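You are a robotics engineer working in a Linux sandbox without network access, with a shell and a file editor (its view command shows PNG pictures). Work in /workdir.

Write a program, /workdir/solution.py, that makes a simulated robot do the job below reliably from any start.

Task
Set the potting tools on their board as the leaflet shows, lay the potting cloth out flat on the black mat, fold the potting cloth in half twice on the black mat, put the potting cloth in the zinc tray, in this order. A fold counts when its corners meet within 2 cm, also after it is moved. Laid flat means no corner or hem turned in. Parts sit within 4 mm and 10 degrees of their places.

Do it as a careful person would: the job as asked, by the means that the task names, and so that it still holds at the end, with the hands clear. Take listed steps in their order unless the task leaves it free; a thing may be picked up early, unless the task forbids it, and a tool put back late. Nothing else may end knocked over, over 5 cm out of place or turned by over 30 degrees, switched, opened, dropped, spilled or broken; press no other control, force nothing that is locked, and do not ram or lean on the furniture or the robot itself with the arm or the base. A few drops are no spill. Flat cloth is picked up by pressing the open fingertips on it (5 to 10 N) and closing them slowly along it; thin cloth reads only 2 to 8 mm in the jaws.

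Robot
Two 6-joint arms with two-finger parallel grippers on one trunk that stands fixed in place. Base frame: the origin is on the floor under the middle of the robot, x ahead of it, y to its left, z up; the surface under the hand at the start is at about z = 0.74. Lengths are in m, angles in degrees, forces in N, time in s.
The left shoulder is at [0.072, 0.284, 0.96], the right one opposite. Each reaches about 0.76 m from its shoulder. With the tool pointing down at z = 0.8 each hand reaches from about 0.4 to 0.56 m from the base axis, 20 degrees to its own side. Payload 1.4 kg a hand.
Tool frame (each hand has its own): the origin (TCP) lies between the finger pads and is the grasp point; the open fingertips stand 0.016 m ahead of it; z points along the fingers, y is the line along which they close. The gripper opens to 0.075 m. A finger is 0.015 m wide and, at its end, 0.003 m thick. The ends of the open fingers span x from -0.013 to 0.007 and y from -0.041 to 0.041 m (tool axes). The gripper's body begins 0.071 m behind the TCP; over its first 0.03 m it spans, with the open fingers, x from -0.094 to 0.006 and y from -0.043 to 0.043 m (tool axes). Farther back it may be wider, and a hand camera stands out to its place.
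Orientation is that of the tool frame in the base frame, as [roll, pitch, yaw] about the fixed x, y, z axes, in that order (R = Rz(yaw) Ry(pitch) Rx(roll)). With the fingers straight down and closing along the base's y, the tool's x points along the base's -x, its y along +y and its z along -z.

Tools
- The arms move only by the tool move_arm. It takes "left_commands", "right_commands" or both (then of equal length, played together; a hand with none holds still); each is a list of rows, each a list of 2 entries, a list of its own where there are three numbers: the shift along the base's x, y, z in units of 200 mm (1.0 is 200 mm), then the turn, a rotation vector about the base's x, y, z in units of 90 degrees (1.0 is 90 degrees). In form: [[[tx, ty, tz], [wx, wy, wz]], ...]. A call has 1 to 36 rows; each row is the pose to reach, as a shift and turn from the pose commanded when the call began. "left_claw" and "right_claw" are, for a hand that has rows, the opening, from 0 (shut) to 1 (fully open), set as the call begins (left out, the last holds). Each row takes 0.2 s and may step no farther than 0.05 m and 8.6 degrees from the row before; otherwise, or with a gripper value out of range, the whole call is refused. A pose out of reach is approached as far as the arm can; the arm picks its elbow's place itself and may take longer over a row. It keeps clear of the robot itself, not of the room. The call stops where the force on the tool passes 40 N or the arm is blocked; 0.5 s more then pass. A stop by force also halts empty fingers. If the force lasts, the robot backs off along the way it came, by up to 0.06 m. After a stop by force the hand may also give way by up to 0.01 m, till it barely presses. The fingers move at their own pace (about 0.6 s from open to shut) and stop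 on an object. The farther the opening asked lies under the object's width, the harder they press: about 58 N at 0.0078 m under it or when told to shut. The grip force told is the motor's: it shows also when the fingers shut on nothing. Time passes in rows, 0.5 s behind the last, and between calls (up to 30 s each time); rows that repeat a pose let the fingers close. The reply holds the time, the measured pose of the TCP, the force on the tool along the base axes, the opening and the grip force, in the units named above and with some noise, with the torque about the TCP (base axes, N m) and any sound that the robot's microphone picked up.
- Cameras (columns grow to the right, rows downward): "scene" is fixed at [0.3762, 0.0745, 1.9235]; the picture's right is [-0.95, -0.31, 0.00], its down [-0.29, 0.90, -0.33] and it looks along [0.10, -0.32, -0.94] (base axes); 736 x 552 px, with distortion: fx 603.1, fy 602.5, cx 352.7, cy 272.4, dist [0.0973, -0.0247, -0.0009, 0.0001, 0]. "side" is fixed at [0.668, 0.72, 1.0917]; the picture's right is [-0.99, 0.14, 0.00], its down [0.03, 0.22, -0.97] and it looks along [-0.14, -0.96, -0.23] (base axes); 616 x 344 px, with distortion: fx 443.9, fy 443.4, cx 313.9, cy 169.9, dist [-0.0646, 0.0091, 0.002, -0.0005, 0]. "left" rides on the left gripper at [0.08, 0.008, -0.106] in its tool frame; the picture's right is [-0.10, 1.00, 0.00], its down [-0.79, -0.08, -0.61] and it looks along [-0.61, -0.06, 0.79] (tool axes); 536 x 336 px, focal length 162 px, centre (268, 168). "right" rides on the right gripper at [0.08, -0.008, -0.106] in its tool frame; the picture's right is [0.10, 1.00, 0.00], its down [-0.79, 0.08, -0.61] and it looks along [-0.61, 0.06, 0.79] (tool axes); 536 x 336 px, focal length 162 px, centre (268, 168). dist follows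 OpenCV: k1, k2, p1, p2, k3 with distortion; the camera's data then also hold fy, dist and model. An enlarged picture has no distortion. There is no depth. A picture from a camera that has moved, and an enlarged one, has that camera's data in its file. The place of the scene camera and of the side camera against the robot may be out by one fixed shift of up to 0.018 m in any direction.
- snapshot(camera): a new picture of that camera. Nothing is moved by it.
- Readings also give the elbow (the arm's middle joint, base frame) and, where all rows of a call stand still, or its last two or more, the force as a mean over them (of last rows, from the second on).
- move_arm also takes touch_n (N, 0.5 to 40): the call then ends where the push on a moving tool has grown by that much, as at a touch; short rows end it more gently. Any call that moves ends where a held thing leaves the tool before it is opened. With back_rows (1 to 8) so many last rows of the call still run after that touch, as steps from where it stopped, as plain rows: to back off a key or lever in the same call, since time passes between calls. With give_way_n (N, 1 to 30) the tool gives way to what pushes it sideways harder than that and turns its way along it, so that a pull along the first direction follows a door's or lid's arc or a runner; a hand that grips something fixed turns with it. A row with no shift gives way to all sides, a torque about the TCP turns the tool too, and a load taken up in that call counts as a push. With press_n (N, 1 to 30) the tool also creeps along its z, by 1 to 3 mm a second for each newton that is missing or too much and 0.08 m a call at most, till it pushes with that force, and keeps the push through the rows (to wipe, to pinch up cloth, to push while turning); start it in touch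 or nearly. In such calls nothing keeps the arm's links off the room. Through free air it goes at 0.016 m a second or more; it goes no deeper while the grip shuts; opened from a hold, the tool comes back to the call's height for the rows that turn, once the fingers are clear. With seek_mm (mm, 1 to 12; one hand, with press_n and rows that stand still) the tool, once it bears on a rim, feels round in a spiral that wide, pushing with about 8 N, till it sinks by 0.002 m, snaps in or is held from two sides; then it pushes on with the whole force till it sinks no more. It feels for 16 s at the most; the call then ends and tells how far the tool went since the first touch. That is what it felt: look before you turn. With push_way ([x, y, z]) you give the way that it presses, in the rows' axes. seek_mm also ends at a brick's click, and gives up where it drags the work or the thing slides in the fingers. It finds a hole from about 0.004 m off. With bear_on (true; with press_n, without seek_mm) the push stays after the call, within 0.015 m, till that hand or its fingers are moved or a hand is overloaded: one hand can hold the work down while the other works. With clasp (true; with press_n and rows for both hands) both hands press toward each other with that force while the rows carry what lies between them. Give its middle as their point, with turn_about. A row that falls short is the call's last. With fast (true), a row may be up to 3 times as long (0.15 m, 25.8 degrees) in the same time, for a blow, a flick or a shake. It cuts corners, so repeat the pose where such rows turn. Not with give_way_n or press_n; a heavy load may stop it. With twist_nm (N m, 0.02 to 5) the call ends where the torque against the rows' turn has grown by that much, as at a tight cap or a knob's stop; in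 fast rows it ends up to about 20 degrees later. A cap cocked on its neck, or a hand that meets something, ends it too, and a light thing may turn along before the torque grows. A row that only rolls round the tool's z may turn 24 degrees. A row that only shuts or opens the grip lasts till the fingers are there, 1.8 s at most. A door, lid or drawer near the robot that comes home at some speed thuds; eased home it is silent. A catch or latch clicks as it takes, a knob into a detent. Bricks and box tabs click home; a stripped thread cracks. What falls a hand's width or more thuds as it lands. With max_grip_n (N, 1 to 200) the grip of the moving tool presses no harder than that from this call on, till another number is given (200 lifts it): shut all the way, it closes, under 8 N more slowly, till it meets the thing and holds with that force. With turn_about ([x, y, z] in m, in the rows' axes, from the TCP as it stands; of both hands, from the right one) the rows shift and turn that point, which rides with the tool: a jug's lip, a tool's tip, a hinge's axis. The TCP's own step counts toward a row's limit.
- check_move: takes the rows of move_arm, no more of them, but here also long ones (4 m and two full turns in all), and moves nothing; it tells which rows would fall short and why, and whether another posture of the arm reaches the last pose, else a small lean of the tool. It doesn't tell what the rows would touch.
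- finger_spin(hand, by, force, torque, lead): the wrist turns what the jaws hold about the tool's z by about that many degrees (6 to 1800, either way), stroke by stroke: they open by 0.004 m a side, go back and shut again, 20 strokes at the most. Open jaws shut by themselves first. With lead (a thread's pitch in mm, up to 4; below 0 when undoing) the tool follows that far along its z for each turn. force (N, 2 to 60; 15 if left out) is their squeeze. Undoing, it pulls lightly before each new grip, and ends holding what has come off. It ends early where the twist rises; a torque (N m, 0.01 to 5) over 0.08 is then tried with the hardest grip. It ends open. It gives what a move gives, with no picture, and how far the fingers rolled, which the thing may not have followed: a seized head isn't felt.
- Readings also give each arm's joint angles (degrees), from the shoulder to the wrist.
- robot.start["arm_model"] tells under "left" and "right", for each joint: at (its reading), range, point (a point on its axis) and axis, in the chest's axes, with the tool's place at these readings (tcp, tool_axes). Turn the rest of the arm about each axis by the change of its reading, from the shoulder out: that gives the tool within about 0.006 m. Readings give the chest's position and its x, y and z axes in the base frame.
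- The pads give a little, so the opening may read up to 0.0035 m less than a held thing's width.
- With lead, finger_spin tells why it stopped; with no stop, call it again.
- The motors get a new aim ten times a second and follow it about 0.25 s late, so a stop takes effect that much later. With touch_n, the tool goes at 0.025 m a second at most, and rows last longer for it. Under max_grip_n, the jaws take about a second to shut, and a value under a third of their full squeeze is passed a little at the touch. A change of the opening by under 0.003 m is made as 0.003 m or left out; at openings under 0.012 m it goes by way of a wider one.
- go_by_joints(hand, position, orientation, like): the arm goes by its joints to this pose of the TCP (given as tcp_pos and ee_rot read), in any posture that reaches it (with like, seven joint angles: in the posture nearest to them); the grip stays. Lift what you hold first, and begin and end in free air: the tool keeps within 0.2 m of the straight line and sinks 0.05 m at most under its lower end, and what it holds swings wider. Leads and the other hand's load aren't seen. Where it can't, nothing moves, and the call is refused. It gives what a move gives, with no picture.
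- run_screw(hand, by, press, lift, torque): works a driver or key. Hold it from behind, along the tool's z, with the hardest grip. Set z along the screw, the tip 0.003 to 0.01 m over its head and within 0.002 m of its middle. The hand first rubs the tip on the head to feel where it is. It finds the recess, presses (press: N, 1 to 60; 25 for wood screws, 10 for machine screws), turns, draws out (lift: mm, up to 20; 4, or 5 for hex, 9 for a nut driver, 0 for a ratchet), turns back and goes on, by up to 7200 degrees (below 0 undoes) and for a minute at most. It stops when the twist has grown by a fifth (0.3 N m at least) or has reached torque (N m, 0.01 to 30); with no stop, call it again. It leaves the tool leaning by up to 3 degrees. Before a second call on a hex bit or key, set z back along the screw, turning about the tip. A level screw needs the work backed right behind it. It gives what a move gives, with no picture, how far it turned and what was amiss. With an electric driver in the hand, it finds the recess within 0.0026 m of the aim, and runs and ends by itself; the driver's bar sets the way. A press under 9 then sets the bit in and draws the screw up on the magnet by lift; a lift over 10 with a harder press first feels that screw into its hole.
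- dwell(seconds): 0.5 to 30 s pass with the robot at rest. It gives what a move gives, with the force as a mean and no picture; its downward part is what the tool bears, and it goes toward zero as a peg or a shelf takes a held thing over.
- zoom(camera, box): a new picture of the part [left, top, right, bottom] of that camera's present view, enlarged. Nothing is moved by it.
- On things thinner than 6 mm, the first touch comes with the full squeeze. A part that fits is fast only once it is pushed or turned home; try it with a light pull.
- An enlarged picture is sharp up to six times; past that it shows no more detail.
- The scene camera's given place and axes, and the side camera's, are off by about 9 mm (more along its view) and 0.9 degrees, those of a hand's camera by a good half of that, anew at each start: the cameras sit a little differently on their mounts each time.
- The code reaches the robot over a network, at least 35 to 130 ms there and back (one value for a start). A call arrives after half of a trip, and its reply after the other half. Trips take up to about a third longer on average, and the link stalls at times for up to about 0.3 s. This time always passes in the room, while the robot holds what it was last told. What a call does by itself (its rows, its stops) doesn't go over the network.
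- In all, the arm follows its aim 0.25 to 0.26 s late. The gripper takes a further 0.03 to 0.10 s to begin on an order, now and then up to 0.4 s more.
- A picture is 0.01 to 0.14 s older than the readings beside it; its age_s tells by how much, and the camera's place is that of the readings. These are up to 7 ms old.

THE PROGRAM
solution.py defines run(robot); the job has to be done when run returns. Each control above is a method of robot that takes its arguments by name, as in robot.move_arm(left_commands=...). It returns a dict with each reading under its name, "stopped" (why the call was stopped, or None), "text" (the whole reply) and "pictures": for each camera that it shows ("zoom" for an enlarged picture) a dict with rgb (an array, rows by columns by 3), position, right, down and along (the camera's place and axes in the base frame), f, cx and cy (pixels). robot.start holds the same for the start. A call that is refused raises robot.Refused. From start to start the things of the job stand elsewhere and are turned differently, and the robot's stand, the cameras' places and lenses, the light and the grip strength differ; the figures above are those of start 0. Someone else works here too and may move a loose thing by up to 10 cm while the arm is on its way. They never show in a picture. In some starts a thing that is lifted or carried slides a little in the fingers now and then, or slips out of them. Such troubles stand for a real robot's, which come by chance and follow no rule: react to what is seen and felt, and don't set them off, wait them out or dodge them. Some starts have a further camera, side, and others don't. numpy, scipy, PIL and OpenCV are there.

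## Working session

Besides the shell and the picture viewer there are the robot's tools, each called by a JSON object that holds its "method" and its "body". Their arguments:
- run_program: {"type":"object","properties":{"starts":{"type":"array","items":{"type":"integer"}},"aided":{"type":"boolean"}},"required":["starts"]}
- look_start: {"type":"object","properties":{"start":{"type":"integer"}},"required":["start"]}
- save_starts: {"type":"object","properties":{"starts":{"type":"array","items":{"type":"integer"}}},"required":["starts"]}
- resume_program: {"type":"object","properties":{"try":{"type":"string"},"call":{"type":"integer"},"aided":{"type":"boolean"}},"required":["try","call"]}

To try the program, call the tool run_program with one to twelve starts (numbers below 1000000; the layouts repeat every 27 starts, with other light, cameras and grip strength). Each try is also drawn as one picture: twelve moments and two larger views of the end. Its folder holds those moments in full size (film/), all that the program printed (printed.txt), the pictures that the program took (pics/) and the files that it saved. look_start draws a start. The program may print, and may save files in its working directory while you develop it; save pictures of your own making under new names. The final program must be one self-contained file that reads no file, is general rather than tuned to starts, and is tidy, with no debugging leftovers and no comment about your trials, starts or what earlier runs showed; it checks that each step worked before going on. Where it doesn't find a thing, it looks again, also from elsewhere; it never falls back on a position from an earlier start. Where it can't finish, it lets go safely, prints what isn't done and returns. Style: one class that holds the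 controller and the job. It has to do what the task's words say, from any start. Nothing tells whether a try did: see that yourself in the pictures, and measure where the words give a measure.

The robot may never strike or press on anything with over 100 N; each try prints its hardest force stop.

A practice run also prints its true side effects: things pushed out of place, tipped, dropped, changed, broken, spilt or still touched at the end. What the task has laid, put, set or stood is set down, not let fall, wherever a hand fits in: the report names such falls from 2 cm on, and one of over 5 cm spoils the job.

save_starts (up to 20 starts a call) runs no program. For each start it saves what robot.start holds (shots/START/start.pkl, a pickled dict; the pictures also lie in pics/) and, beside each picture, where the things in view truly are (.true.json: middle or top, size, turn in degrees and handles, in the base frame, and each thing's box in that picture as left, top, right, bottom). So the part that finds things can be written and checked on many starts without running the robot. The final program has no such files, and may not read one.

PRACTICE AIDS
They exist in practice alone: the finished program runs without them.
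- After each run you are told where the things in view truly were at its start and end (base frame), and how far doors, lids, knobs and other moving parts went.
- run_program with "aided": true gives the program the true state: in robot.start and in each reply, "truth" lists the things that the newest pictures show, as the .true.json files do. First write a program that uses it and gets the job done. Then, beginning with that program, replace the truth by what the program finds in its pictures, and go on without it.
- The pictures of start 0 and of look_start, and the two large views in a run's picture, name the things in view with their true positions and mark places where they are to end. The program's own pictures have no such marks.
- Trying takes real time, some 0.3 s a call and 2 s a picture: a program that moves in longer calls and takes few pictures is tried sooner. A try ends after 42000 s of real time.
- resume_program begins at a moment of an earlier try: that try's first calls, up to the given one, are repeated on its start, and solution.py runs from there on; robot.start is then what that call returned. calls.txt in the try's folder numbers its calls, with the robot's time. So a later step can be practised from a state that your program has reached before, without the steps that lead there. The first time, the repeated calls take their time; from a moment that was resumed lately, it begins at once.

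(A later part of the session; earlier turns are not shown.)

```bash
cd /workdir && sed -n 1,40p src/e_cloth_vision.py && cat src/g_arms.py && cat exp/s5.py
```

```text
# ---------------------------------------------------------------- seeing the cloth

CLOTH_SIDE = 0.376
STRIPE_PERIOD, STRIPE_WIDTH = 0.0463, 0.003
STRIPE_INSETS = np.arange(-0.006, 0.0101, 0.002)
PLAN_STEP, SPOT_STEP = 0.001, 0.006
PINCH_GAP, FOLD_GAP, STROKE_GAP, HEM_INSET = 0.045, 0.05, 0.02, 0.014
OPEN_INSET, RIDGE_INSET, RIDGE_GAP = 0.022, 0.082, 0.036
FLAT_FLAW, STROKE_LAG, HEAP_SHARE = 0.007, 0.004, 0.22
# What a pinch is worth at so much from a corner. It leaves a lasting crease, which curls a corner that is too near.
CORNER_WORTH = ((0.03, 0.044, 0.052, 0.072, 0.085, 0.11), (-2.0, 0.0, 0.9, 1.0, 0.3, 0.0))
HALF_SIDE, RIDGE, EASY_REACH = CLOTH_SIDE / 2, 0.024, 0.52
TOW_HEIGHT = 0.035
# How the fingertips land outspread cloth: how far from their last place and how high they are, how far each hand pulls outward, and
# how far the fingers are tilted ahead. Only when the cloth is taut does the hem in front of the hands come to lie forward.
LANDING = ((-0.09, 0.12, 0.02, 0.45), (-0.01, 0.07, 0.02, 0.45), (0.014, 0.05, 0.02, 0.45), (0.012, 0.03, 0.02, 0.45),
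           (0.0, 0.005, 0.02, 0.45), (0.0, 0.005, 0.0, 0.45))
# How the fingertips lay down cloth that hangs from a crease: how far from their last place and how high they are, how far the fingers
# are tilted toward the trailing cloth, and how the crease slants. Four layers fan out as they hang; a long, slanted drag gathers them.
FIRST_FOLD = ((0.24, 0.202, 0, 0), (0.22, 0.182, 0, 0), (0.14, 0.152, 0, 0), (0.105, 0.131, 0, 0), (0.065, 0.096, 0, 0),
              (0.02, 0.037, 0.8, 0), (0.0, 0.0095, 0.8, 0))
SECOND_FOLD = ((0.325, 0.208, 0.95, 0.24), (0.32, 0.188, 0.95, 0.24), (0.12, 0.141, 0.95, 0.24), (0.07, 0.094, 0.95, 0.17),
               (0.02, 0.035, 0.73, 0), (0.0, 0.01, 0.73, 0))


def across(v):
    """The level vector a quarter turn to the left."""
    v = np.asarray(v, float)
    return np.stack([-v[..., 1], v[..., 0]], -1)


def map_value(ground, layer, points):
    i = np.clip(np.round((np.asarray(points)[..., :2] - ground.origin) / 0.01).astype(int), 0, len(layer) - 1)
    return layer[i[..., 0], i[..., 1]]


def plan_points(middle, half):
    ticks = np.arange(-half, half, PLAN_STEP)


class PottingJob:
    """Drives the two arms through the whole job."""

    def __init__(self, robot):
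        self.robot = robot
        self.reading = robot.start
        self.errors = {h: np.zeros(len(ERROR_SPREAD)) for h in HANDS}
        self.band = {h: np.tile(FRICTION_BAND, (2, 1)) for h in HANDS}
        self.aim = {h: self.motor_angles(h) for h in HANDS}
        self.sense = {h: np.zeros(6) for h in HANDS}
        self.aim_lost = dict.fromkeys(HANDS, True)
        self.gains = {name: colour_gain(p["rgb"]) for name, p in robot.start["pictures"].items()}
        self.scene, self.scene_pose = camera_of(robot.start["pictures"]["scene"]), None
        self.mat = self.board = self.tray = None
        self.poses, self.rolls, self.handled, self.seated, self.decoys = {}, {}, set(), set(), []
        self.ground, self.heap, self.homes, self.spreads = None, [], {}, iter(range(45))

    # ------------------------------------------------------------ moving

    def motor_angles(self, hand):
        return solve_arm(hand, read_pose(self.reading, hand))[0]

    def where(self, hand):
        return true_pose(hand, self.errors[hand], self.motor_angles(hand), self.sense[hand])

    def gap(self, hand):
        return self.reading[hand + "_finger_gap"]

    def angles_for(self, hand, T):
        """Motor angles that put the tool at these true poses, backlash aside, and their slack."""
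        q, slack = solve_arm(hand, pose(p=-self.errors[hand][16:19]) @ T)
        q = q - joint_errors(self.errors[hand], q, 0.0)
        return q, np.minimum(slack + 0.07 * (slack > 0), np.minimum(q - JOINT_LOW, JOINT_HIGH - q).min(-1))

    def aims_along(self, hand, path):
        """Motor aims that lead each joint along a path through its friction band and backlash."""
        anchor, sense = self.motor_angles(hand), self.sense[hand].copy()
        play = self.errors[hand][6:12]
        lag = self.aim[hand] - anchor
        anchor = anchor + play * sense
        aims, senses = [], []
        for q in path:
            moving = np.abs(q - anchor) > 0.0015
            way = np.sign(q - anchor)
            band = np.where(way > 0, *self.band[hand]) * friction_load(q)
            stuck = np.clip(lag * way, band, 1.6 * band) if len(path) == 1 else band
            lag, sense, anchor = np.where(moving, way * stuck, lag), np.where(moving, way, sense), np.where(moving, q, anchor)
            aims.append(np.clip(anchor - play * sense + lag, JOINT_LOW, JOINT_HIGH))
            senses.append(sense)
        return aims, senses

    def regain_aim(self, hand):
        """Aims the motors where they stand: a stop or a pressing move leaves their aim unknown."""
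        self.aim[hand], self.aim_lost[hand] = self.motor_angles(hand), False
        try:
            self.reading = self.robot.go_by_joints(hand=hand, position=self.reading[hand + "_tcp_pos"], like=self.reading[hand + "_joint angles"],
                                                   orientation=self.reading[hand + "_ee_rot"])
        except self.robot.Refused:
            self.aim_lost[hand] = True

    def next_rows(self, goals, stretch):
        """Takes as many motor aims off the list as make one call; gives the rows and the last aims."""
        last = {h: self.aim[h] for h in goals[0]}
        origins = {h: tool_pose(h, q) for h, q in last.items()}
        rows, before = {h: [] for h in last}, {h: np.zeros((2, 3)) for h in last}
        for _ in range(36):
            for parts in itertools.count(1):
                aims = {h: q + (goals[0][h] - q) / parts for h, q in last.items()}
                row = {h: pose_change(origins[h], tool_pose(h, q)) for h, q in aims.items()}
                if all((np.linalg.norm(row[h] - before[h], axis=1) <= stretch * ROW_LIMITS).all() for h in last):
                    break
            last, before = aims, row
            for h in last:
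                rows[h].append((row[h] / ROW_UNITS[:, None]).tolist())
            if parts == 1:
                goals.pop(0)
            if not goals or max(norm(r[1]) for r in row.values()) > 2.4:
                break
        return rows, last

    def play(self, paths, claws=None, still=1, free=False, **options):
        """Runs joint paths of one or both hands together; returns why it was stopped, or None."""
        for h in paths:
            if self.aim_lost[h] and "press_n" not in options:
                self.regain_aim(h)
        plans = {h: self.aims_along(h, p) for h, p in paths.items()}
        goals = [{h: plans[h][0][min(i, len(p) - 1)] for h, p in paths.items()} for i in range(max(map(len, paths.values())) + still)]
        start, stopped, short = {h: self.motor_angles(h) for h in paths}, None, False
        while goals and not stopped:
            rows, aims = self.next_rows(goals, 3 if options.get("fast") else 1)
            call = {h + "_commands": r for h, r in rows.items()}
            call.update({h + "_claw": float(np.clip(gap / FULL_GAP, 0, 1)) for h, gap in (claws or {}).items()})
            self.reading, claws = self.robot.move_arm(**call, **options), None
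            self.aim.update(aims)
            short = short or "short by" in self.reading["text"]
            behind = max(np.abs(self.motor_angles(h) - aims[h]).max() for h in paths) > 0.09 or shortfall(self.reading) > 0.03
            stopped = self.reading["stopped"] or ("blocked" if short and behind else None)
        for h in paths:
            q, sense = self.motor_angles(h), plans[h][1][-1]
            self.aim_lost[h] = bool(stopped or short or "press_n" in options or self.aim_lost[h])
            moved = np.abs(q - start[h]) > 0.003
            self.sense[h] = np.where(moved, np.sign(q - start[h]) if stopped else sense, self.sense[h])
            if free and still and not self.aim_lost[h]:
                self.learn_friction(h, [start[h], *paths[h]], sense)
        return stopped

    def learn_friction(self, hand, path, sense):
        """Follows how far each joint trails its aim, up and down, after it has moved slowly through free air."""
        q = self.motor_angles(hand)
        slow = ((q - path[0]) * sense > 0.006) & (np.abs(path[-1] - path[-2]) < 0.06)
        seen = np.clip((self.aim[hand] - q) * sense / friction_load(q), 0.2 * FRICTION_BAND, 2.2 * FRICTION_BAND)
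        self.band[hand] += 0.25 * np.array([slow & (sense > 0), slow & (sense < 0)]) * (seen - self.band[hand])

    def line(self, hand, goal, step=0.04, start=None):
        """Joint path of a straight move, one entry for each 0.2 s."""
        start = self.where(hand) if start is None else start
        count = math.ceil(max(norm(goal[:3, 3] - start[:3, 3]) / step, norm(turn_of(inverse(start) @ goal)) / 0.13, 1e-9))
        return list(self.angles_for(hand, np.array([blend(start, goal, (i + 1) / count) for i in range(count)]))[0])

    def swing(self, hand, goal, start=None):
        """Joint path with all joints turning evenly to these motor angles."""
        start = self.motor_angles(hand) if start is None else start
        poses = [tool_pose(hand, start + (goal - start) * s) for s in np.linspace(0, 1, 9)]
        steps = [inverse(A) @ B for A, B in zip(poses, poses[1:])]
        count = math.ceil(8 * max(max(norm(S[:3, 3]) / 0.045, norm(turn_of(S)) / 0.136) for S in steps) + 1e-9)
        return [start + (goal - start) * (i + 1) / count for i in range(count)]

    def settle(self, hand, goal, within=0.0012, tries=4):
        """Nudges the tool until it rests at a pose, its height less strictly."""
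        for _ in range(tries):
            shift, twist = pose_change(self.where(hand), goal)
            if (norm(shift * [1, 1, 0.4]) < within and norm(twist) < 0.02) or self.play({hand: [self.angles_for(hand, goal)[0]]}):
                break

    # ------------------------------------------------------------ looking

    def picture(self, name, box=None):
        """A developed picture with the camera at its best known pose and the robot blanked out."""
        if box is None:
            cam = camera_of(self.robot.snapshot(camera=name)["pictures"][name])
            if self.gains.get(name) is None:
                self.gains[name] = colour_gain(cam.rgb)
        else:
            cam = camera_of(self.robot.zoom(camera=name, box=[int(round(b)) for b in box])["pictures"]["zoom"])
        if name in HANDS:
            cam.angles, cam.sense = solve_arm(name, cam.T @ inverse(MOUNT[name]))[0], self.sense[name].copy()
            cam.T = true_pose(name, self.errors[name], cam.angles, cam.sense) @ true_mount(name, self.errors[name])
        elif self.scene_pose is not None:
            cam.T = self.scene_pose
        gain = self.gains[name]
        return cover(develop(cam, np.ones(3) if gain is None else gain), self.robot_mask(cam, name))

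    def pixels_of(self, name, points):
        """Where points would show in a camera's whole picture, and that picture's size."""
        if name in HANDS:
            return project(NS(T=self.where(name) @ true_mount(name, self.errors[name]), **HAND_LENS), points), 2 * HAND_LENS["c"] + 1
        return project(moved_camera(self.scene, self.scene_pose), points), np.array(self.scene.rgb.shape[1::-1])

    def zoom_on(self, name, points):
        """An enlarged picture that holds these points."""
        pixels, size = self.pixels_of(name, np.reshape(points, (-1, 3)))
        return self.picture(name, [*np.clip(pixels.min(0), 0, size - 30), *np.clip(pixels.max(0), 30, size)])

    def lookouts(self):
        """Takes each hand in turn to places high over the table and yields it there, for a look from elsewhere."""
        for hand in HANDS:
            for q in self.calibration_poses(hand, 3):
                self.play({hand: self.way_to(hand, q)}, still=3, free=True)
                yield hand
            self.park()

    def robot_mask(self, cam, name):
        mask = np.zeros(cam.rgb.shape[:2], np.uint8)
        paint_hull(mask, cam, box_corners(*PLATFORM))
        for hand in HANDS:
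            T = cam.T @ inverse(true_mount(hand, self.errors[hand])) if hand == name else self.where(hand)
            for block in hand_blocks(self.gap(hand)):
                paint_hull(mask, cam, apply(T, block))
            if hand != name:
                joints = np.vstack([SHOULDER[hand] - 0.08 * UP, arm_joints(hand, self.motor_angles(hand))])
                for a, b in zip(joints, joints[1:]):
                    paint_hull(mask, cam, np.vstack([box_corners(a, 0.035), box_corners(b, 0.035)]))
        return cv2.dilate(mask, np.ones((5, 5), np.uint8))

    def survey(self):
        """Finds mat, board and tray in the scene camera and fits that camera's pose to them; tells whether it could."""
        cam = self.picture("scene")
        mat, board = find_mat(cam)[0], find_board(cam)[0]
        if mat is None or board is None:
            return False

        def views(v):
            c, b = moved_camera(cam, nudged(cam.T, v)), slid(board, v[9:])
            return [(c, slid(mat, v[6:9]), MAT_EDGES, None), (c, b, lambda: board_edges(c, b), None)]

        fit = fit_outlines(views, [0.015] * 3 + [0.012] * 3 + [0.02, 0.02, 0.05] * 2, (8, 5, 3, 2))
        self.scene_pose, self.mat, self.board = nudged(cam.T, fit.v), slid(mat, fit.v[6:9]), slid(board, fit.v[9:])
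        self.tray = find_tray(moved_camera(cam, self.scene_pose))[0]
        log('survey %.2f' % fit.share)  # DEV
        return self.tray is not None and fit.share > 0.3

    def sight_landmarks(self, hand, cam, reaches):
        """Fits the pose of a hand's camera to the mat and the board."""
        T = true_pose(hand, self.errors[hand], cam.angles, cam.sense) @ true_mount(hand, self.errors[hand])

        def views(v):
            c = moved_camera(cam, nudged(T, v))
            return [(c, self.mat, MAT_EDGES, None), (c, self.board, lambda: board_edges(c, self.board), None)]

        fit = fit_outlines(views, np.repeat([0.06, 0.02], 3), reaches)
        return NS(hand=hand, angles=cam.angles, sense=cam.sense, covariance=fit.covariance, from_mat=inverse(self.mat) @ nudged(T, fit.v))

    def calibration_poses(self, hand, count):
        """Well spread postures, high over the table, from which the hand camera sees the mat's edges."""
        rng = np.random.default_rng(0)
        rim = apply(self.mat, MAT_EDGES[0].points[::6])
        options = []
        for _ in range(1500):
            p = np.r_[self.mat[:2, 3] + rng.uniform(-0.42, 0.42, 2), rng.uniform(0.94, 1.02)]
            out = heading(p - SHOULDER[hand])
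            T = pose(hand_axes(out + rng.uniform(-1.6, 1.6), rng.uniform(0, 0.7), out + rng.uniform(-1.2, 1.2)), p)
            q, slack = solve_arm(hand, T)
            if slack < 0.1 or p[0] < 0.27 or SIDE[hand] * p[1] < -0.2 or abs(out) > 1.3 or not self.clear_of_leaflet(p, 0.14):
                continue
            v = apply(inverse(T @ MOUNT[hand]), rim)
            n = v[:, :2] / np.maximum(v[:, 2:], 1e-3)
            seen = (np.abs(n[:, 0]) < 1.6) & (np.abs(n[:, 1]) < 1.0) & ((n[:, 1] < -0.1) | (np.abs(n[:, 0]) > 0.8))
            options.append((seen.mean(), q))
        options = np.array([q for _, q in sorted(options, key=lambda o: -o[0])[:max(3 * count, len(options) // 2)]])
        chosen, scale = [options[0]], np.array([1.5, 1.5, 1.0, 1.0, 1.5, 0.6])
        while len(chosen) < count:
            chosen.append(options[np.min([np.linalg.norm((options - c) * scale, axis=1) for c in chosen], 0).argmax()])
        route = [min(chosen, key=lambda q: q[0])]
        while len(route) < count:
            route.append(min((q for q in chosen if not any(q is r for r in route)), key=lambda q: np.abs(q - route[-1]).max()))
        return route

    def clear_of_leaflet(self, p, margin):
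        return True if self.board is None else (apply(inverse(self.table_frame()), p)[0] < 0.27 - margin + 0.05)

    def table_frame(self):
        """The mat's pose turned so that its x points from the robot toward the back of the table."""
        across = unit(self.board[:2, 3] - self.tray[:2, 3])
        yaw = heading(self.mat[:, 0])
        yaw += round(wrap(heading(across) - math.pi / 2 - yaw) / (math.pi / 2)) * math.pi / 2
        return flat_pose(*self.mat[:3, 3], yaw)

    def fit_arms(self, sightings, tips):
        """Fits both arms' errors and the place of the surveyed table to the hand cameras' poses and fingertip pixels."""
        size = len(ERROR_SPREAD)
        spread = np.r_[ERROR_SPREAD, ERROR_SPREAD, 0.025, 0.025, 0.02]
        noise = np.diag([0.004 ** 2] * 3 + [0.001 ** 2] * 3)
        whiten = [np.linalg.inv(np.linalg.cholesky(s.covariance + noise)) for s in sightings]

        def misses(w):
            errors, mat = dict(zip(HANDS, (w * spread)[:-3].reshape(2, size))), slid(self.mat, (w * spread)[-3:])
            mounts = {h: true_mount(h, errors[h]) for h in HANDS}
            out = [(project(NS(T=mounts[h], **HAND_LENS), TIP_CORNERS) - tips[h]).ravel() / 0.3 for h in HANDS]
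            for s, W in zip(sightings, whiten):
                model = true_pose(s.hand, errors[s.hand], s.angles, s.sense) @ mounts[s.hand]
                out.append(W @ pose_change(mat @ s.from_mat, model)[::-1].ravel())
            return np.concatenate([w] + [miss / (1 + miss @ miss / 40) ** 0.35 for miss in out])

        start = np.r_[self.errors["left"], self.errors["right"], 0, 0, 0] / spread
        result = optimize.least_squares(misses, start, method="lm", xtol=1e-4, ftol=1e-4)
        v = result.x * spread
        move = slid(self.mat, v[-3:]) @ inverse(self.mat)
        self.errors = dict(zip(HANDS, v[:-3].reshape(2, size)))
        self.scene_pose, self.mat, self.board, self.tray = (move @ T for T in (self.scene_pose, self.mat, self.board, self.tray))
        self.tip_miss = result.fun[len(spread):len(spread) + 8] * 0.3  # DEV
        return np.linalg.norm(result.fun[len(spread) + 8:].reshape(-1, 6), axis=1)

    def calibrate(self):
        """Each hand looks at the table from several postures; that gives its arm's errors and the scene camera's."""
        views = {hand: [] for hand in HANDS}
        for hand in HANDS:
            for q in self.calibration_poses(hand, 9):
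                self.play({hand: self.swing(hand, q)}, still=4, free=True)
                views[hand].append(self.picture(hand))
            self.park([hand])
            self.gains[hand] = np.median([g for g in (colour_gain(cam.rgb) for cam in views[hand]) if g is not None], 0)
            for cam in views[hand]:
                cover(develop(cam, self.gains[hand]), cam.covered)
        tips = {hand: fingertip_pixels(hand, views[hand]) for hand in HANDS}
        for reaches in ((30, 20, 12, 7, 4, 2), (8, 4, 2)):
            sightings = [self.sight_landmarks(hand, cam, reaches) for hand in HANDS for cam in views[hand]]
            misses = self.fit_arms(sightings, tips)
        log('calib %.1f' % misses.max())  # DEV
def run(robot):
    j=restore_from(robot,'/workdir/runs/059_start17/ck_412.pkl');guarded(body,j);times(j)
class Walk(Hold):
    def __init__(s,j,steps=4,gap=.02,off=0,z=.004,pics=True):
        s.j=j;v=j.cloth_in_sight();st=oblong(v,j.stage[1])
        g=min(j.crease_grips(v,st.corners,(0,2),(HEM_INSET,0,.022,0)),key=lambda g:g.cost);s.g,s.poses,s.v,s.st=g,g.poses,v,st
        s.way=across(g.u)*-np.sign(across(g.u)[0]);s.o=g.middle;s.order=j.order=[3,0,1,2];s.C0=true_corners(j).copy()
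        s.closed='left' if g.u@st.facing>0 else 'right';s.open=OTHER[s.closed];op,cl=s.open,s.closed;j.axes2=np.array([s.way,SIDE[op]*g.u])
        s.at={h:shifted(T,lift_to(s.way*((-.0026 if h==op else .0026)+off),0.)) for h,T in s.poses.items()}
        span=apply(s.at[cl],FINGERTIP)-apply(s.at[op],FINGERTIP);T=shifted(s.at[op],span)
        j.travel(op,shifted(T,.05*UP),.05,still=1);j.pinch({op:T},.05,0,.003);s.note('pinch',pics)
        for k in range(1,steps+1):
            j.work_jaws([op],gap);G=shifted(s.at[op],span*(1-k/steps)+z*UP)
            j.follow({op:[shifted(T,z*UP)]*(k==1)+[G]},.02);j.settle(op,G,.002,2);j.work_jaws([op],0,max_grip_n=25);s.note('step%d'%k,pics and k%2==0)
        j.travel(cl,shifted(s.at[cl],.05*UP),.036,still=1);j.pinch({cl:s.at[cl]},.036,0,.003,4);s.note('both',pics)
    def note(s,tag,pics):
        j=s.j
        if pics: s.close_up(tag)
        else: j.robot.snapshot(camera='left')
        log('  ',tag,np.round((true_corners(j)-s.C0)[s.order,:2]@j.axes2.T*1e3).astype(int).T.tolist(),j.gap(s.open),j.gap(s.closed),np.round((j.tip(s.open)-apply(s.at[s.open],FINGERTIP))*1e3),'t %.0f'%j.reading['clock'])
def body(j):
    H=Walk(j)
```

```bash
cd /workdir; ls exp; for r in 060 061 062 063 064 065 066 067 068 069 070 071 075; do echo == $r; grep -h -v "^TIMES\|shift" runs/${r}_*/dev.txt | cut -c1-200 | head -12; done
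```

```text
et cmd. 
base.py
c0.py
c1.py
c2.py
c3.py
c4.py
c5.py
c6.py
c7.py
cal2.py
calib.py
clib.py
d1.py
d2.py
d3.py
devhead.py
e1.py
e2.py
e3.py
e4.py
e5.py
fric.py
g2.py
geo.py
i1.py
i2.py
ilib.py
k1.py
m1.py
p1.py
p2.py
p3.py
plib.py
q1.py
q10.py
q2.py
q3.py
q4.py
q5.py
q6.py
q7.py
q8.py
q9.py
qlib.py
r1.py
r2.py
r3.py
s1.py
s2.py
s3.py
s4.py
s5.py
slib.py
== 060
   board share 0.99 [-0.  0.]
order [3, 0, 1, 2] mid [ 0.464 -0.093] mat [ 0.473 -0.043] tray [ 0.547 -0.484] ['scene', 'right', 'left', 'side']
open hand left
   shut s 0 z 0/1 [0, 0] [[-167 13 1] [-180 6 3] [173 18 2] [163 23 2]] MAX 15 [2.5, 3.7]
   hems moved [ 20.  11. -11. -24.]
   lift s 0 z 8/15 [0, 0] [[-166 13 1] [-179 6 3] [174 19 2] [164 23 2]] MAX 15 [2.5, 3.7]
real {'snapshot': 2, 'zoom': 1, 'go_by_joints': 9, 'move_arm': 17, 'move_armP': 31} cpu 2
== 061
   board share 0.99 [-0.  0.]
order [3, 0, 1, 2] mid [ 0.464 -0.093] mat [ 0.473 -0.043] tray [ 0.547 -0.484] ['scene', 'right', 'left', 'side']
open hand left
   shut s 0 z 1/2 [0, 0] [[-165 14 1] [-179 6 3] [175 17 1] [168 20 2]] MAX 16 [2.5, 3.4]
   hems moved [ 20.  10. -11. -20.]
   lift s -1 z 9/15 [0, 0] [[-165 13 1] [-179 6 3] [175 18 1] [169 19 2]] MAX 16 [2.5, 3.4]
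real {'snapshot': 7, 'zoom': 9, 'go_by_joints': 13, 'move_arm': 20, 'move_armP': 35} cpu 2
== 062
   board share 0.99 [-0.  0.]
order [3, 0, 1, 2] mid [ 0.464 -0.093] mat [ 0.473 -0.043] tray [ 0.547 -0.484] ['scene', 'right', 'left', 'side']
open hand left
   pre s 5 z 55/28 [0, 0] [[-185 5 2] [-189 3 1] [174 11 1] [176 9 2]] MAX 5 [49.6, 3.1]
   shut s -2 z 1/28 [0, 0] [[-162 10 1] [-177 0 3] [179 10 2] [168 16 2]] MAX 18 [5.3, 3.1]
   hems moved [ 21.  10.  -9. -23.]
real {'snapshot': 7, 'zoom': 10, 'go_by_joints': 15, 'move_arm': 58, 'move_armP': 65} cpu 2
== 063
   board share 0.99 [-0.  0.]
order [3, 0, 1, 2] mid [ 0.464 -0.099] mat [ 0.473 -0.043] tray [ 0.547 -0.484] ['scene', 'right', 'left', 'side']
open hand left
   shut s 0 z 1/3 [0, 0] [[-169 24 2] [-180 19 2] [174 31 2] [163 36 2]] MAX 13 [2.2, 3.7]
   hems moved [ 18.  10. -10. -24.]
real {'snapshot': 2, 'zoom': 1, 'go_by_joints': 9, 'move_arm': 22, 'move_armP': 29} cpu 1
== 064
   board share 0.99 [-0.  0.]
cell 0 inset 0.028 gap 0.062 F 7 off 0.0 True 0 True () -> [2.5, 3.7] [-12.  10.  25. -17.] [1. 3. 1.]
   [short] 432 r as the arm can: row 1 (row 1: the arm can't take that pose from this posture; short by 0.0 m and 9.0 degrees) right_tcp_pos: [0.4692, -0.1817, 0.7552] right_ee_rot: [-178.6, -28.0, 87
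cell -3 inset 0.028 gap 0.05 F 7 off 0.0 True 0 True () -> [4.0, 3.4] [-18.  23.  29. -11.] [1. 2. 3.]
cell -6 inset 0.028 gap 0.05 F 7 off 0.0 True 0 True () -> [3.7, 3.7] [ 0. 26. 23. -1.] [-3.  2.  5.]
   [short] 464 r as the arm can: row 1 (row 1: the arm can't take that pose from this posture; short by 0.0 m and 8.0 degrees) right_tcp_pos: [0.3492, -0.1796, 0.7559] right_ee_rot: [-179.8, -28.2, 87
cell 3 inset 0.028 gap 0.05 F 7 off 0.0 True 0 True () -> [3.7, 2.8] [-20.  -1.   0. -21.] [-1.  3. -1.]
real {'snapshot': 5, 'zoom': 4, 'go_by_joints': 28, 'move_arm': 126, 'move_armP': 119} cpu 1
== 065
   board share 0.99 [-0.  0.]
order [3, 0, 1, 2] mid [ 0.464 -0.11 ] cost 1.40403185608838 mat [ 0.473 -0.043] tray [ 0.547 -0.484] ['scene', 'right', 'left', 'side']
open hand left
   shut s 4 z 2/2 [-1, 0] [[-174 44 2] [-186 40 2] [169 54 1] [161 57 2]] MAX 13 [2.2, 3.4]
   hems moved [ 16.   8. -12. -23.]
   undone s 10 z 2/2 [-3, 0] [[-193 47 2] [-205 44 2] [159 61 1] [152 65 2]] MAX 12 [53.6, 54.2]
real {'snapshot': 2, 'zoom': 1, 'go_by_joints': 8, 'move_arm': 15, 'move_armP': 32} cpu 1
== 066
   board share 0.99 [-0.  0.]
cell -3 inset 0.028 gap 0.05 F 7 off 0.0 True 0 True () -> [5.6, 3.4] [-10.   1.   2. -10.] [0. 1. 3.]
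   [short] 432 r as the arm can: row 1 (row 1: the arm can't take that pose from this posture; short by 0.0 m and 9.0 degrees) right_tcp_pos: [0.4043, -0.1833, 0.7553] right_ee_rot: [-179.7, -27.8, 87
cell 0.001 inset 0.028 gap 0.05 F 7 off 0.0 True 0 True () -> [2.5, 3.4] [ -7.  10.  21. -19.] [-2.  2.  1.]
   [short] 447 r as the arm can: row 1 (row 1: the arm can't take that pose from this posture; short by 0.0 m and 8.0 degrees) right_tcp_pos: [0.4552, -0.1807, 0.7556] right_ee_rot: [-178.1, -26.8, 87
real {'snapshot': 3, 'zoom': 2, 'go_by_joints': 13, 'move_arm': 62, 'move_armP': 60} cpu 1
== 067
   board share 0.99 [-0.  0.]
0 shut [2.5, 4.0] [ -9.  11.  24. -16.] [1. 2. 3.] [-2.4, 1.2, 4.1]
real {'snapshot': 1, 'zoom': 1, 'go_by_joints': 1, 'move_arm': 13, 'move_armP': 20} cpu 1
== 068
   board share 0.99 [-0.  0.]
1 0.042 [42.2, 41.8] [-6.  4.  4. -6.] [-3.  3.  1.] [-2.1, 0.6, 9.2]
1 0.034 [33.2, 34.4] [ -9.   7.   7. -10.] [-3.  3.  1.] [-2.6, -0.3, 9.1]
1 0.02 [19.5, 19.8] [-11.  10.  14. -14.] [-2.  3.  1.] [1.3, -1.0, 9.6]
1 shut [2.5, 3.4] [-12.  10.  24. -20.] [-2.  3.  1.] [-0.7, -1.7, 10.0]
real {'snapshot': 1, 'zoom': 3, 'go_by_joints': 1, 'move_arm': 15, 'move_armP': 58} cpu 1
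== 069
   board share 0.99 [-0.  0.]
2 closed [49.6, 3.4] [-3.  3.  4. -3.] [-5. -5. 40.] [-2.6, 1.5, 1.4]
2 down [34.7, 3.4] [-3.  3.  4. -3.] [-2. -0.  2.] [-1.5, 0.7, 7.6]
2 shut [4.3, 3.4] [-13.  22.  23. -12.] [-2. -1.  2.] [-1.9, 1.3, 7.6]
real {'snapshot': 1, 'zoom': 4, 'go_by_joints': 1, 'move_arm': 56, 'move_armP': 70} cpu 1
== 070
   board share 0.99 [-0.  0.]
3 shut [17.7, 5.9] [-11.  13.  14. -18.] [-7.  2. -2.] [-2.0, -0.3, 18.7]
real {'snapshot': 1, 'zoom': 2, 'go_by_joints': 1, 'move_arm': 21, 'move_armP': 40} cpu 1
== 071
   board share 0.99 [-0.  0.]
order [3, 0, 1, 2] mid [ 0.464 -0.091] cost 0.8140277979938886 mat [ 0.473 -0.043] tray [ 0.547 -0.484] ['scene', 'right', 'left', 'side']
open hand left
   mid s 0 z 1/2 [0, 0] [[-176 63 2] [-179 61 1] [167 72 1] [168 69 2]] MAX 4 [4.3, 3.7]
   [short] 437 r as the arm can: row 1 (row 1: the arm can't take that pose from this posture; short by 0.0 m and 9.0 degrees) right_tcp_pos: [0.4751, -0.179, 0.7555] right_ee_rot: [179.9, -24.0, 87.3
   shut s 0 z 5/2 [0, 0] [[-171 17 2] [-172 15 1] [166 22 1] [166 21 3]] MAX 2 [4.7, 3.7]
   hems moved [ 15.  18. -19. -22.]
   back s -69 z 128/185 [9, 9] [[-35 -20 3] [-34 -21 1] [60 -40 1] [68 -37 1]] MAX 9 [4.7, 3.7]
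   roll s 22 z 127/185 [9, 8] [[-87 -29 2] [-85 -30 1] [-11 -33 2] [5 -26 1]] MAX 76 [4.7, 3.7]
   roll s 71 z 127/186 [9, 8] [[-84 -27 2] [-82 -28 1] [-40 -27 1] [-26 -17 1]] MAX 59 [4.7, 3.7]
   roll s 111 z 128/187 [9, 8] [[-78 -30 3] [-76 -31 1] [-36 -26 1] [-25 -14 1]] MAX 56 [4.7, 3.7]
   roll s 139 z 129/187 [9, 9] [[-83 -27 2] [-81 -29 1] [-41 -24 1] [-32 -13 1]] MAX 53 [4.7, 3.7]
== 075
   board share 0.99 [-0.  0.]
   fold: grip 90 mid [ 0.375 -0.015] way -179 [1.  0.5 5.7] tilt [46, 46, 26] [54, 46, 29] open ['left'] {'03': [-4, 2, 1], '12': [-3, -3, 1]}
   pinch right lean 28 0.004 [[-1, 1, 4], [-2, 1, 2], [-1, 2, 3]]
   pinch left lean 40 0.0037 [[0, 0, 5], [-1, 1, 1], [1, -1, 2]]
   hems moved [ 10.   7. -10. -26.] [0.0025, 0.004]
   board share 0.99 [-0. -0.]
FOLD 002_fold2 share 0.481 {'03': [-8, 5, -1], '12': [14, 10, -1]} top 0.764 t 820 n 38
CRASH Traceback (most recent call last):
  File "solution.py", line 3281, in guarded
    try: return f(*a)
                ~^^^^
  File "solution.py", line 3409, in body
```

```bash
cd /workdir && cp -r src tmp/src_ctx21
cat > exp/s6.py <<'E'
def run(robot):
    j=restore_from(robot,'/workdir/runs/059_start17/ck_412.pkl');guarded(body,j);times(j)
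def note(j,tag,hand,pic=True):
    if pic:
        P=box_corners((j.tip('left')+j.tip('right'))/2*[1,1,0]+[0,0,MAT_Z+.02],.09);ims=[]
        for name in('scene','side'):
            if name in j.gains:
                c=camera_of(j.robot.snapshot(camera=name)['pictures'][name]) if name=='side' else j.scene
                r=j.picture(name,box_round(c,P,0)).rgb;ims.append(cv2.resize(r,(330,280),interpolation=cv2.INTER_AREA))
        ims.append(cv2.resize(j.picture(hand,[148,20,388,224]).rgb,(330,280)));frame(np.hstack(ims),tag)
    else: j.robot.snapshot(camera='left')
    log('  ',tag,np.round((true_corners(j)-j.flat_truth)[j.order,:2]@j.axes2.T*1e3).astype(int).T.tolist(),j.gap(hand),j.gap(OTHER[hand]),[round((j.tip(h)[2]-MAT_Z)*1e3) for h in (hand,OTHER[hand])])
def pinch_strip(self,poses,inner):
    (hand,T),=inner.items()
    if not self.pinch({OTHER[hand]:poses[OTHER[hand]]},FOLD_GAP,UPBY,0.003): return False
    self.follow({hand:[shifted(T,0.045*UP)]},claws={hand:RIDGE_GAP});self.settle(hand,shifted(T,.045*UP),.002,2)
    note(self,'closed',hand,PICS)
    self.follow({hand:[shifted(T,0.006*UP)]},.015);self.settle(hand,shifted(T,.005*UP),.002,2)
    self.work_jaws([hand],0,2,max_grip_n=25)
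    note(self,'inner',hand,False)
    self.follow({hand:[shifted(T,UPBY*UP),shifted(T,.01*UP)]},.015)
    self.work_jaws([hand],0.022)
    note(self,'lifted',hand,PICS)
    self.follow({hand:[shifted(poses[hand],0.009*UP)]},0.02)
    self.settle(hand,shifted(poses[hand],0.007*UP),0.002,2)
    self.work_jaws([hand],0,2,max_grip_n=25)
    note(self,'outer',hand,PICS)
    return True
PottingJob.pinch_strip=pinch_strip
UPBY=.03;PICS=True
def body(j):
    n=variant(77)
    v=j.cloth_in_sight();st=oblong(v,j.stage[1]);place=j.fold(v,j.second_folds(v,st),.00295)
    w=folded_view(j,'fold2')
    if place: P=oblong(w,place.way);log(np.round(P.sides*1e3))
E
./mk.sh clib ilib plib slib s6; cat fg.py
```

```text
import sys,glob,numpy as np
from PIL import Image
d=sys.argv[1];n=int(sys.argv[2]);ims=[np.array(Image.open(f)) for f in sorted(glob.glob(d+'/f_*.png'))]
H=max(i.shape[0] for i in ims);W=max(i.shape[1] for i in ims);ims=[np.pad(i,((0,H-i.shape[0]),(0,W-i.shape[1]),(0,0))) for i in ims];ims+=[0*ims[0]]*(-len(ims)%n)
Image.fromarray(np.vstack([np.hstack(ims[k:k+n]) for k in range(0,len(ims),n)])).save('tmp/m.png')
```

{"method": "resume_program", "body": {"try": "059_start17", "call": 412, "aided": true}}

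```text
start 17: the program ran to its end; ended at 825 s after 50 calls; force stops 0; side effects: none; picture: runs/077_start17/film.png
truly, at the start (base frame, m): tool board middle [0.461, 0.298, 0.751], turned -112.0 degrees; red mini spade middle [0.61, -0.527, 0.753], turned 103.0 degrees; yellow mini rake middle [0.453, -0.564, 0.754], turned 103.0 degrees; blue mini brush middle [0.663, -0.517, 0.753], turned 103.0 degrees; purple mini dibber middle [0.505, -0.552, 0.753], turned 103.0 degrees; white mini fork middle [0.558, -0.538, 0.753], turned 103.0 degrees; squeeze bottle middle [0.565, -0.403, 0.807], turned 13.0 degrees; air blower middle [0.637, -0.387, 0.8], turned 13.0 degrees; sealed powder tub middle [0.493, -0.42, 0.767], turned 13.0 degrees; twine spool middle [0.421, -0.436, 0.769], turned 13.0 degrees; potting cloth middle [0.507, -0.035, 0.765], its own corners [[0.425, 0.06, 0.743], [0.491, -0.026, 0.743], [0.563, -0.165, 0.743], [0.447, 0.042, 0.751]], 19% lying open; black mat top [0.486, -0.05, 0.742], turned -90.0 degrees; kit tray top [0.548, -0.494, 0.744], turned 13.0 degrees; zinc tray middle [0.548, -0.494, 0.748], turned 13.0 degrees
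truly, at the end (base frame, m): tool board middle [0.47, 0.311, 0.751], turned -114.0 degrees; red mini spade middle [0.61, -0.527, 0.753], turned 103.0 degrees; yellow mini rake middle [0.453, -0.564, 0.754], turned 103.0 degrees; blue mini brush middle [0.663, -0.517, 0.753], turned 103.0 degrees; purple mini dibber middle [0.505, -0.552, 0.753], turned 103.0 degrees; white mini fork middle [0.558, -0.538, 0.753], turned 103.0 degrees; squeeze bottle middle [0.565, -0.403, 0.807], turned 13.0 degrees; air blower middle [0.637, -0.387, 0.8], turned 13.0 degrees; sealed powder tub middle [0.493, -0.42, 0.767], turned 13.0 degrees; twine spool middle [0.421, -0.436, 0.769], turned 13.0 degrees; potting cloth middle [0.409, -0.018, 0.746], its own corners [[0.507, 0.064, 0.744], [0.503, 0.066, 0.743], [0.492, 0.069, 0.743], [0.5, 0.068, 0.745]], 26% lying open; black mat top [0.486, -0.05, 0.742], turned -90.0 degrees; kit tray top [0.548, -0.494, 0.744], turned 13.0 degrees
```

```bash
cd /workdir && cut -c1-220 runs/077_start17/dev.txt; python fg.py runs/077_start17 1
```

```text
   board share 0.99 [-0.  0.]
   fold: grip 90 mid [ 0.375 -0.015] way -179 [1.  0.5 5.7] tilt [46, 46, 26] [54, 46, 29] open ['left'] {'03': [-4, 2, 1], '12': [-3, -3, 1]}
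   shift left [2.4 0.6] 0.98 known 0.84
   shift right [-2.6  0.4] 0.99 known 0.61
   pinch right lean 28 0.0034 [[-1, 2, 5], [-2, 1, 2], [-1, 3, 3]]
   closed [[4, 5, -4, -5], [-20, -20, -17, -17]] 0.0375 0.0034 [43, 33]
   inner [[12, 14, -15, -16], [-19, -19, -15, -15]] 0.0034 0.0034 [5, 33]
   lifted [[15, 16, -14, -15], [-18, -18, -15, -15]] 0.022 0.0034 [10, 33]
   outer [[15, 17, -20, -22], [-17, -16, -9, -7]] 0.0053 0.0034 [7, 33]
   hems moved [ 15.  17. -20. -22.] [0.0053, 0.0034]
   laid LAYERS s [3, -3, 0, 11] out [3, -2, 0, 3] z [4, 3, 1, 1] MAX 15 ADJ 11
   board share 0.99 [-0. -0.]
FOLD 002_fold2 share 0.256 LAYERS s [3, -4, 0, 11] out [2, -2, 0, 3] z [3, 2, 1, 1] MAX 16 ADJ 11 top 0.756 t 824 n 50
[188. 185. 191. 194.]
real {'snapshot': 5, 'zoom': 7, 'go_by_joints': 6, 'move_arm': 85, 'check_move': 0, 'move_armP': 26} cpu 4
```

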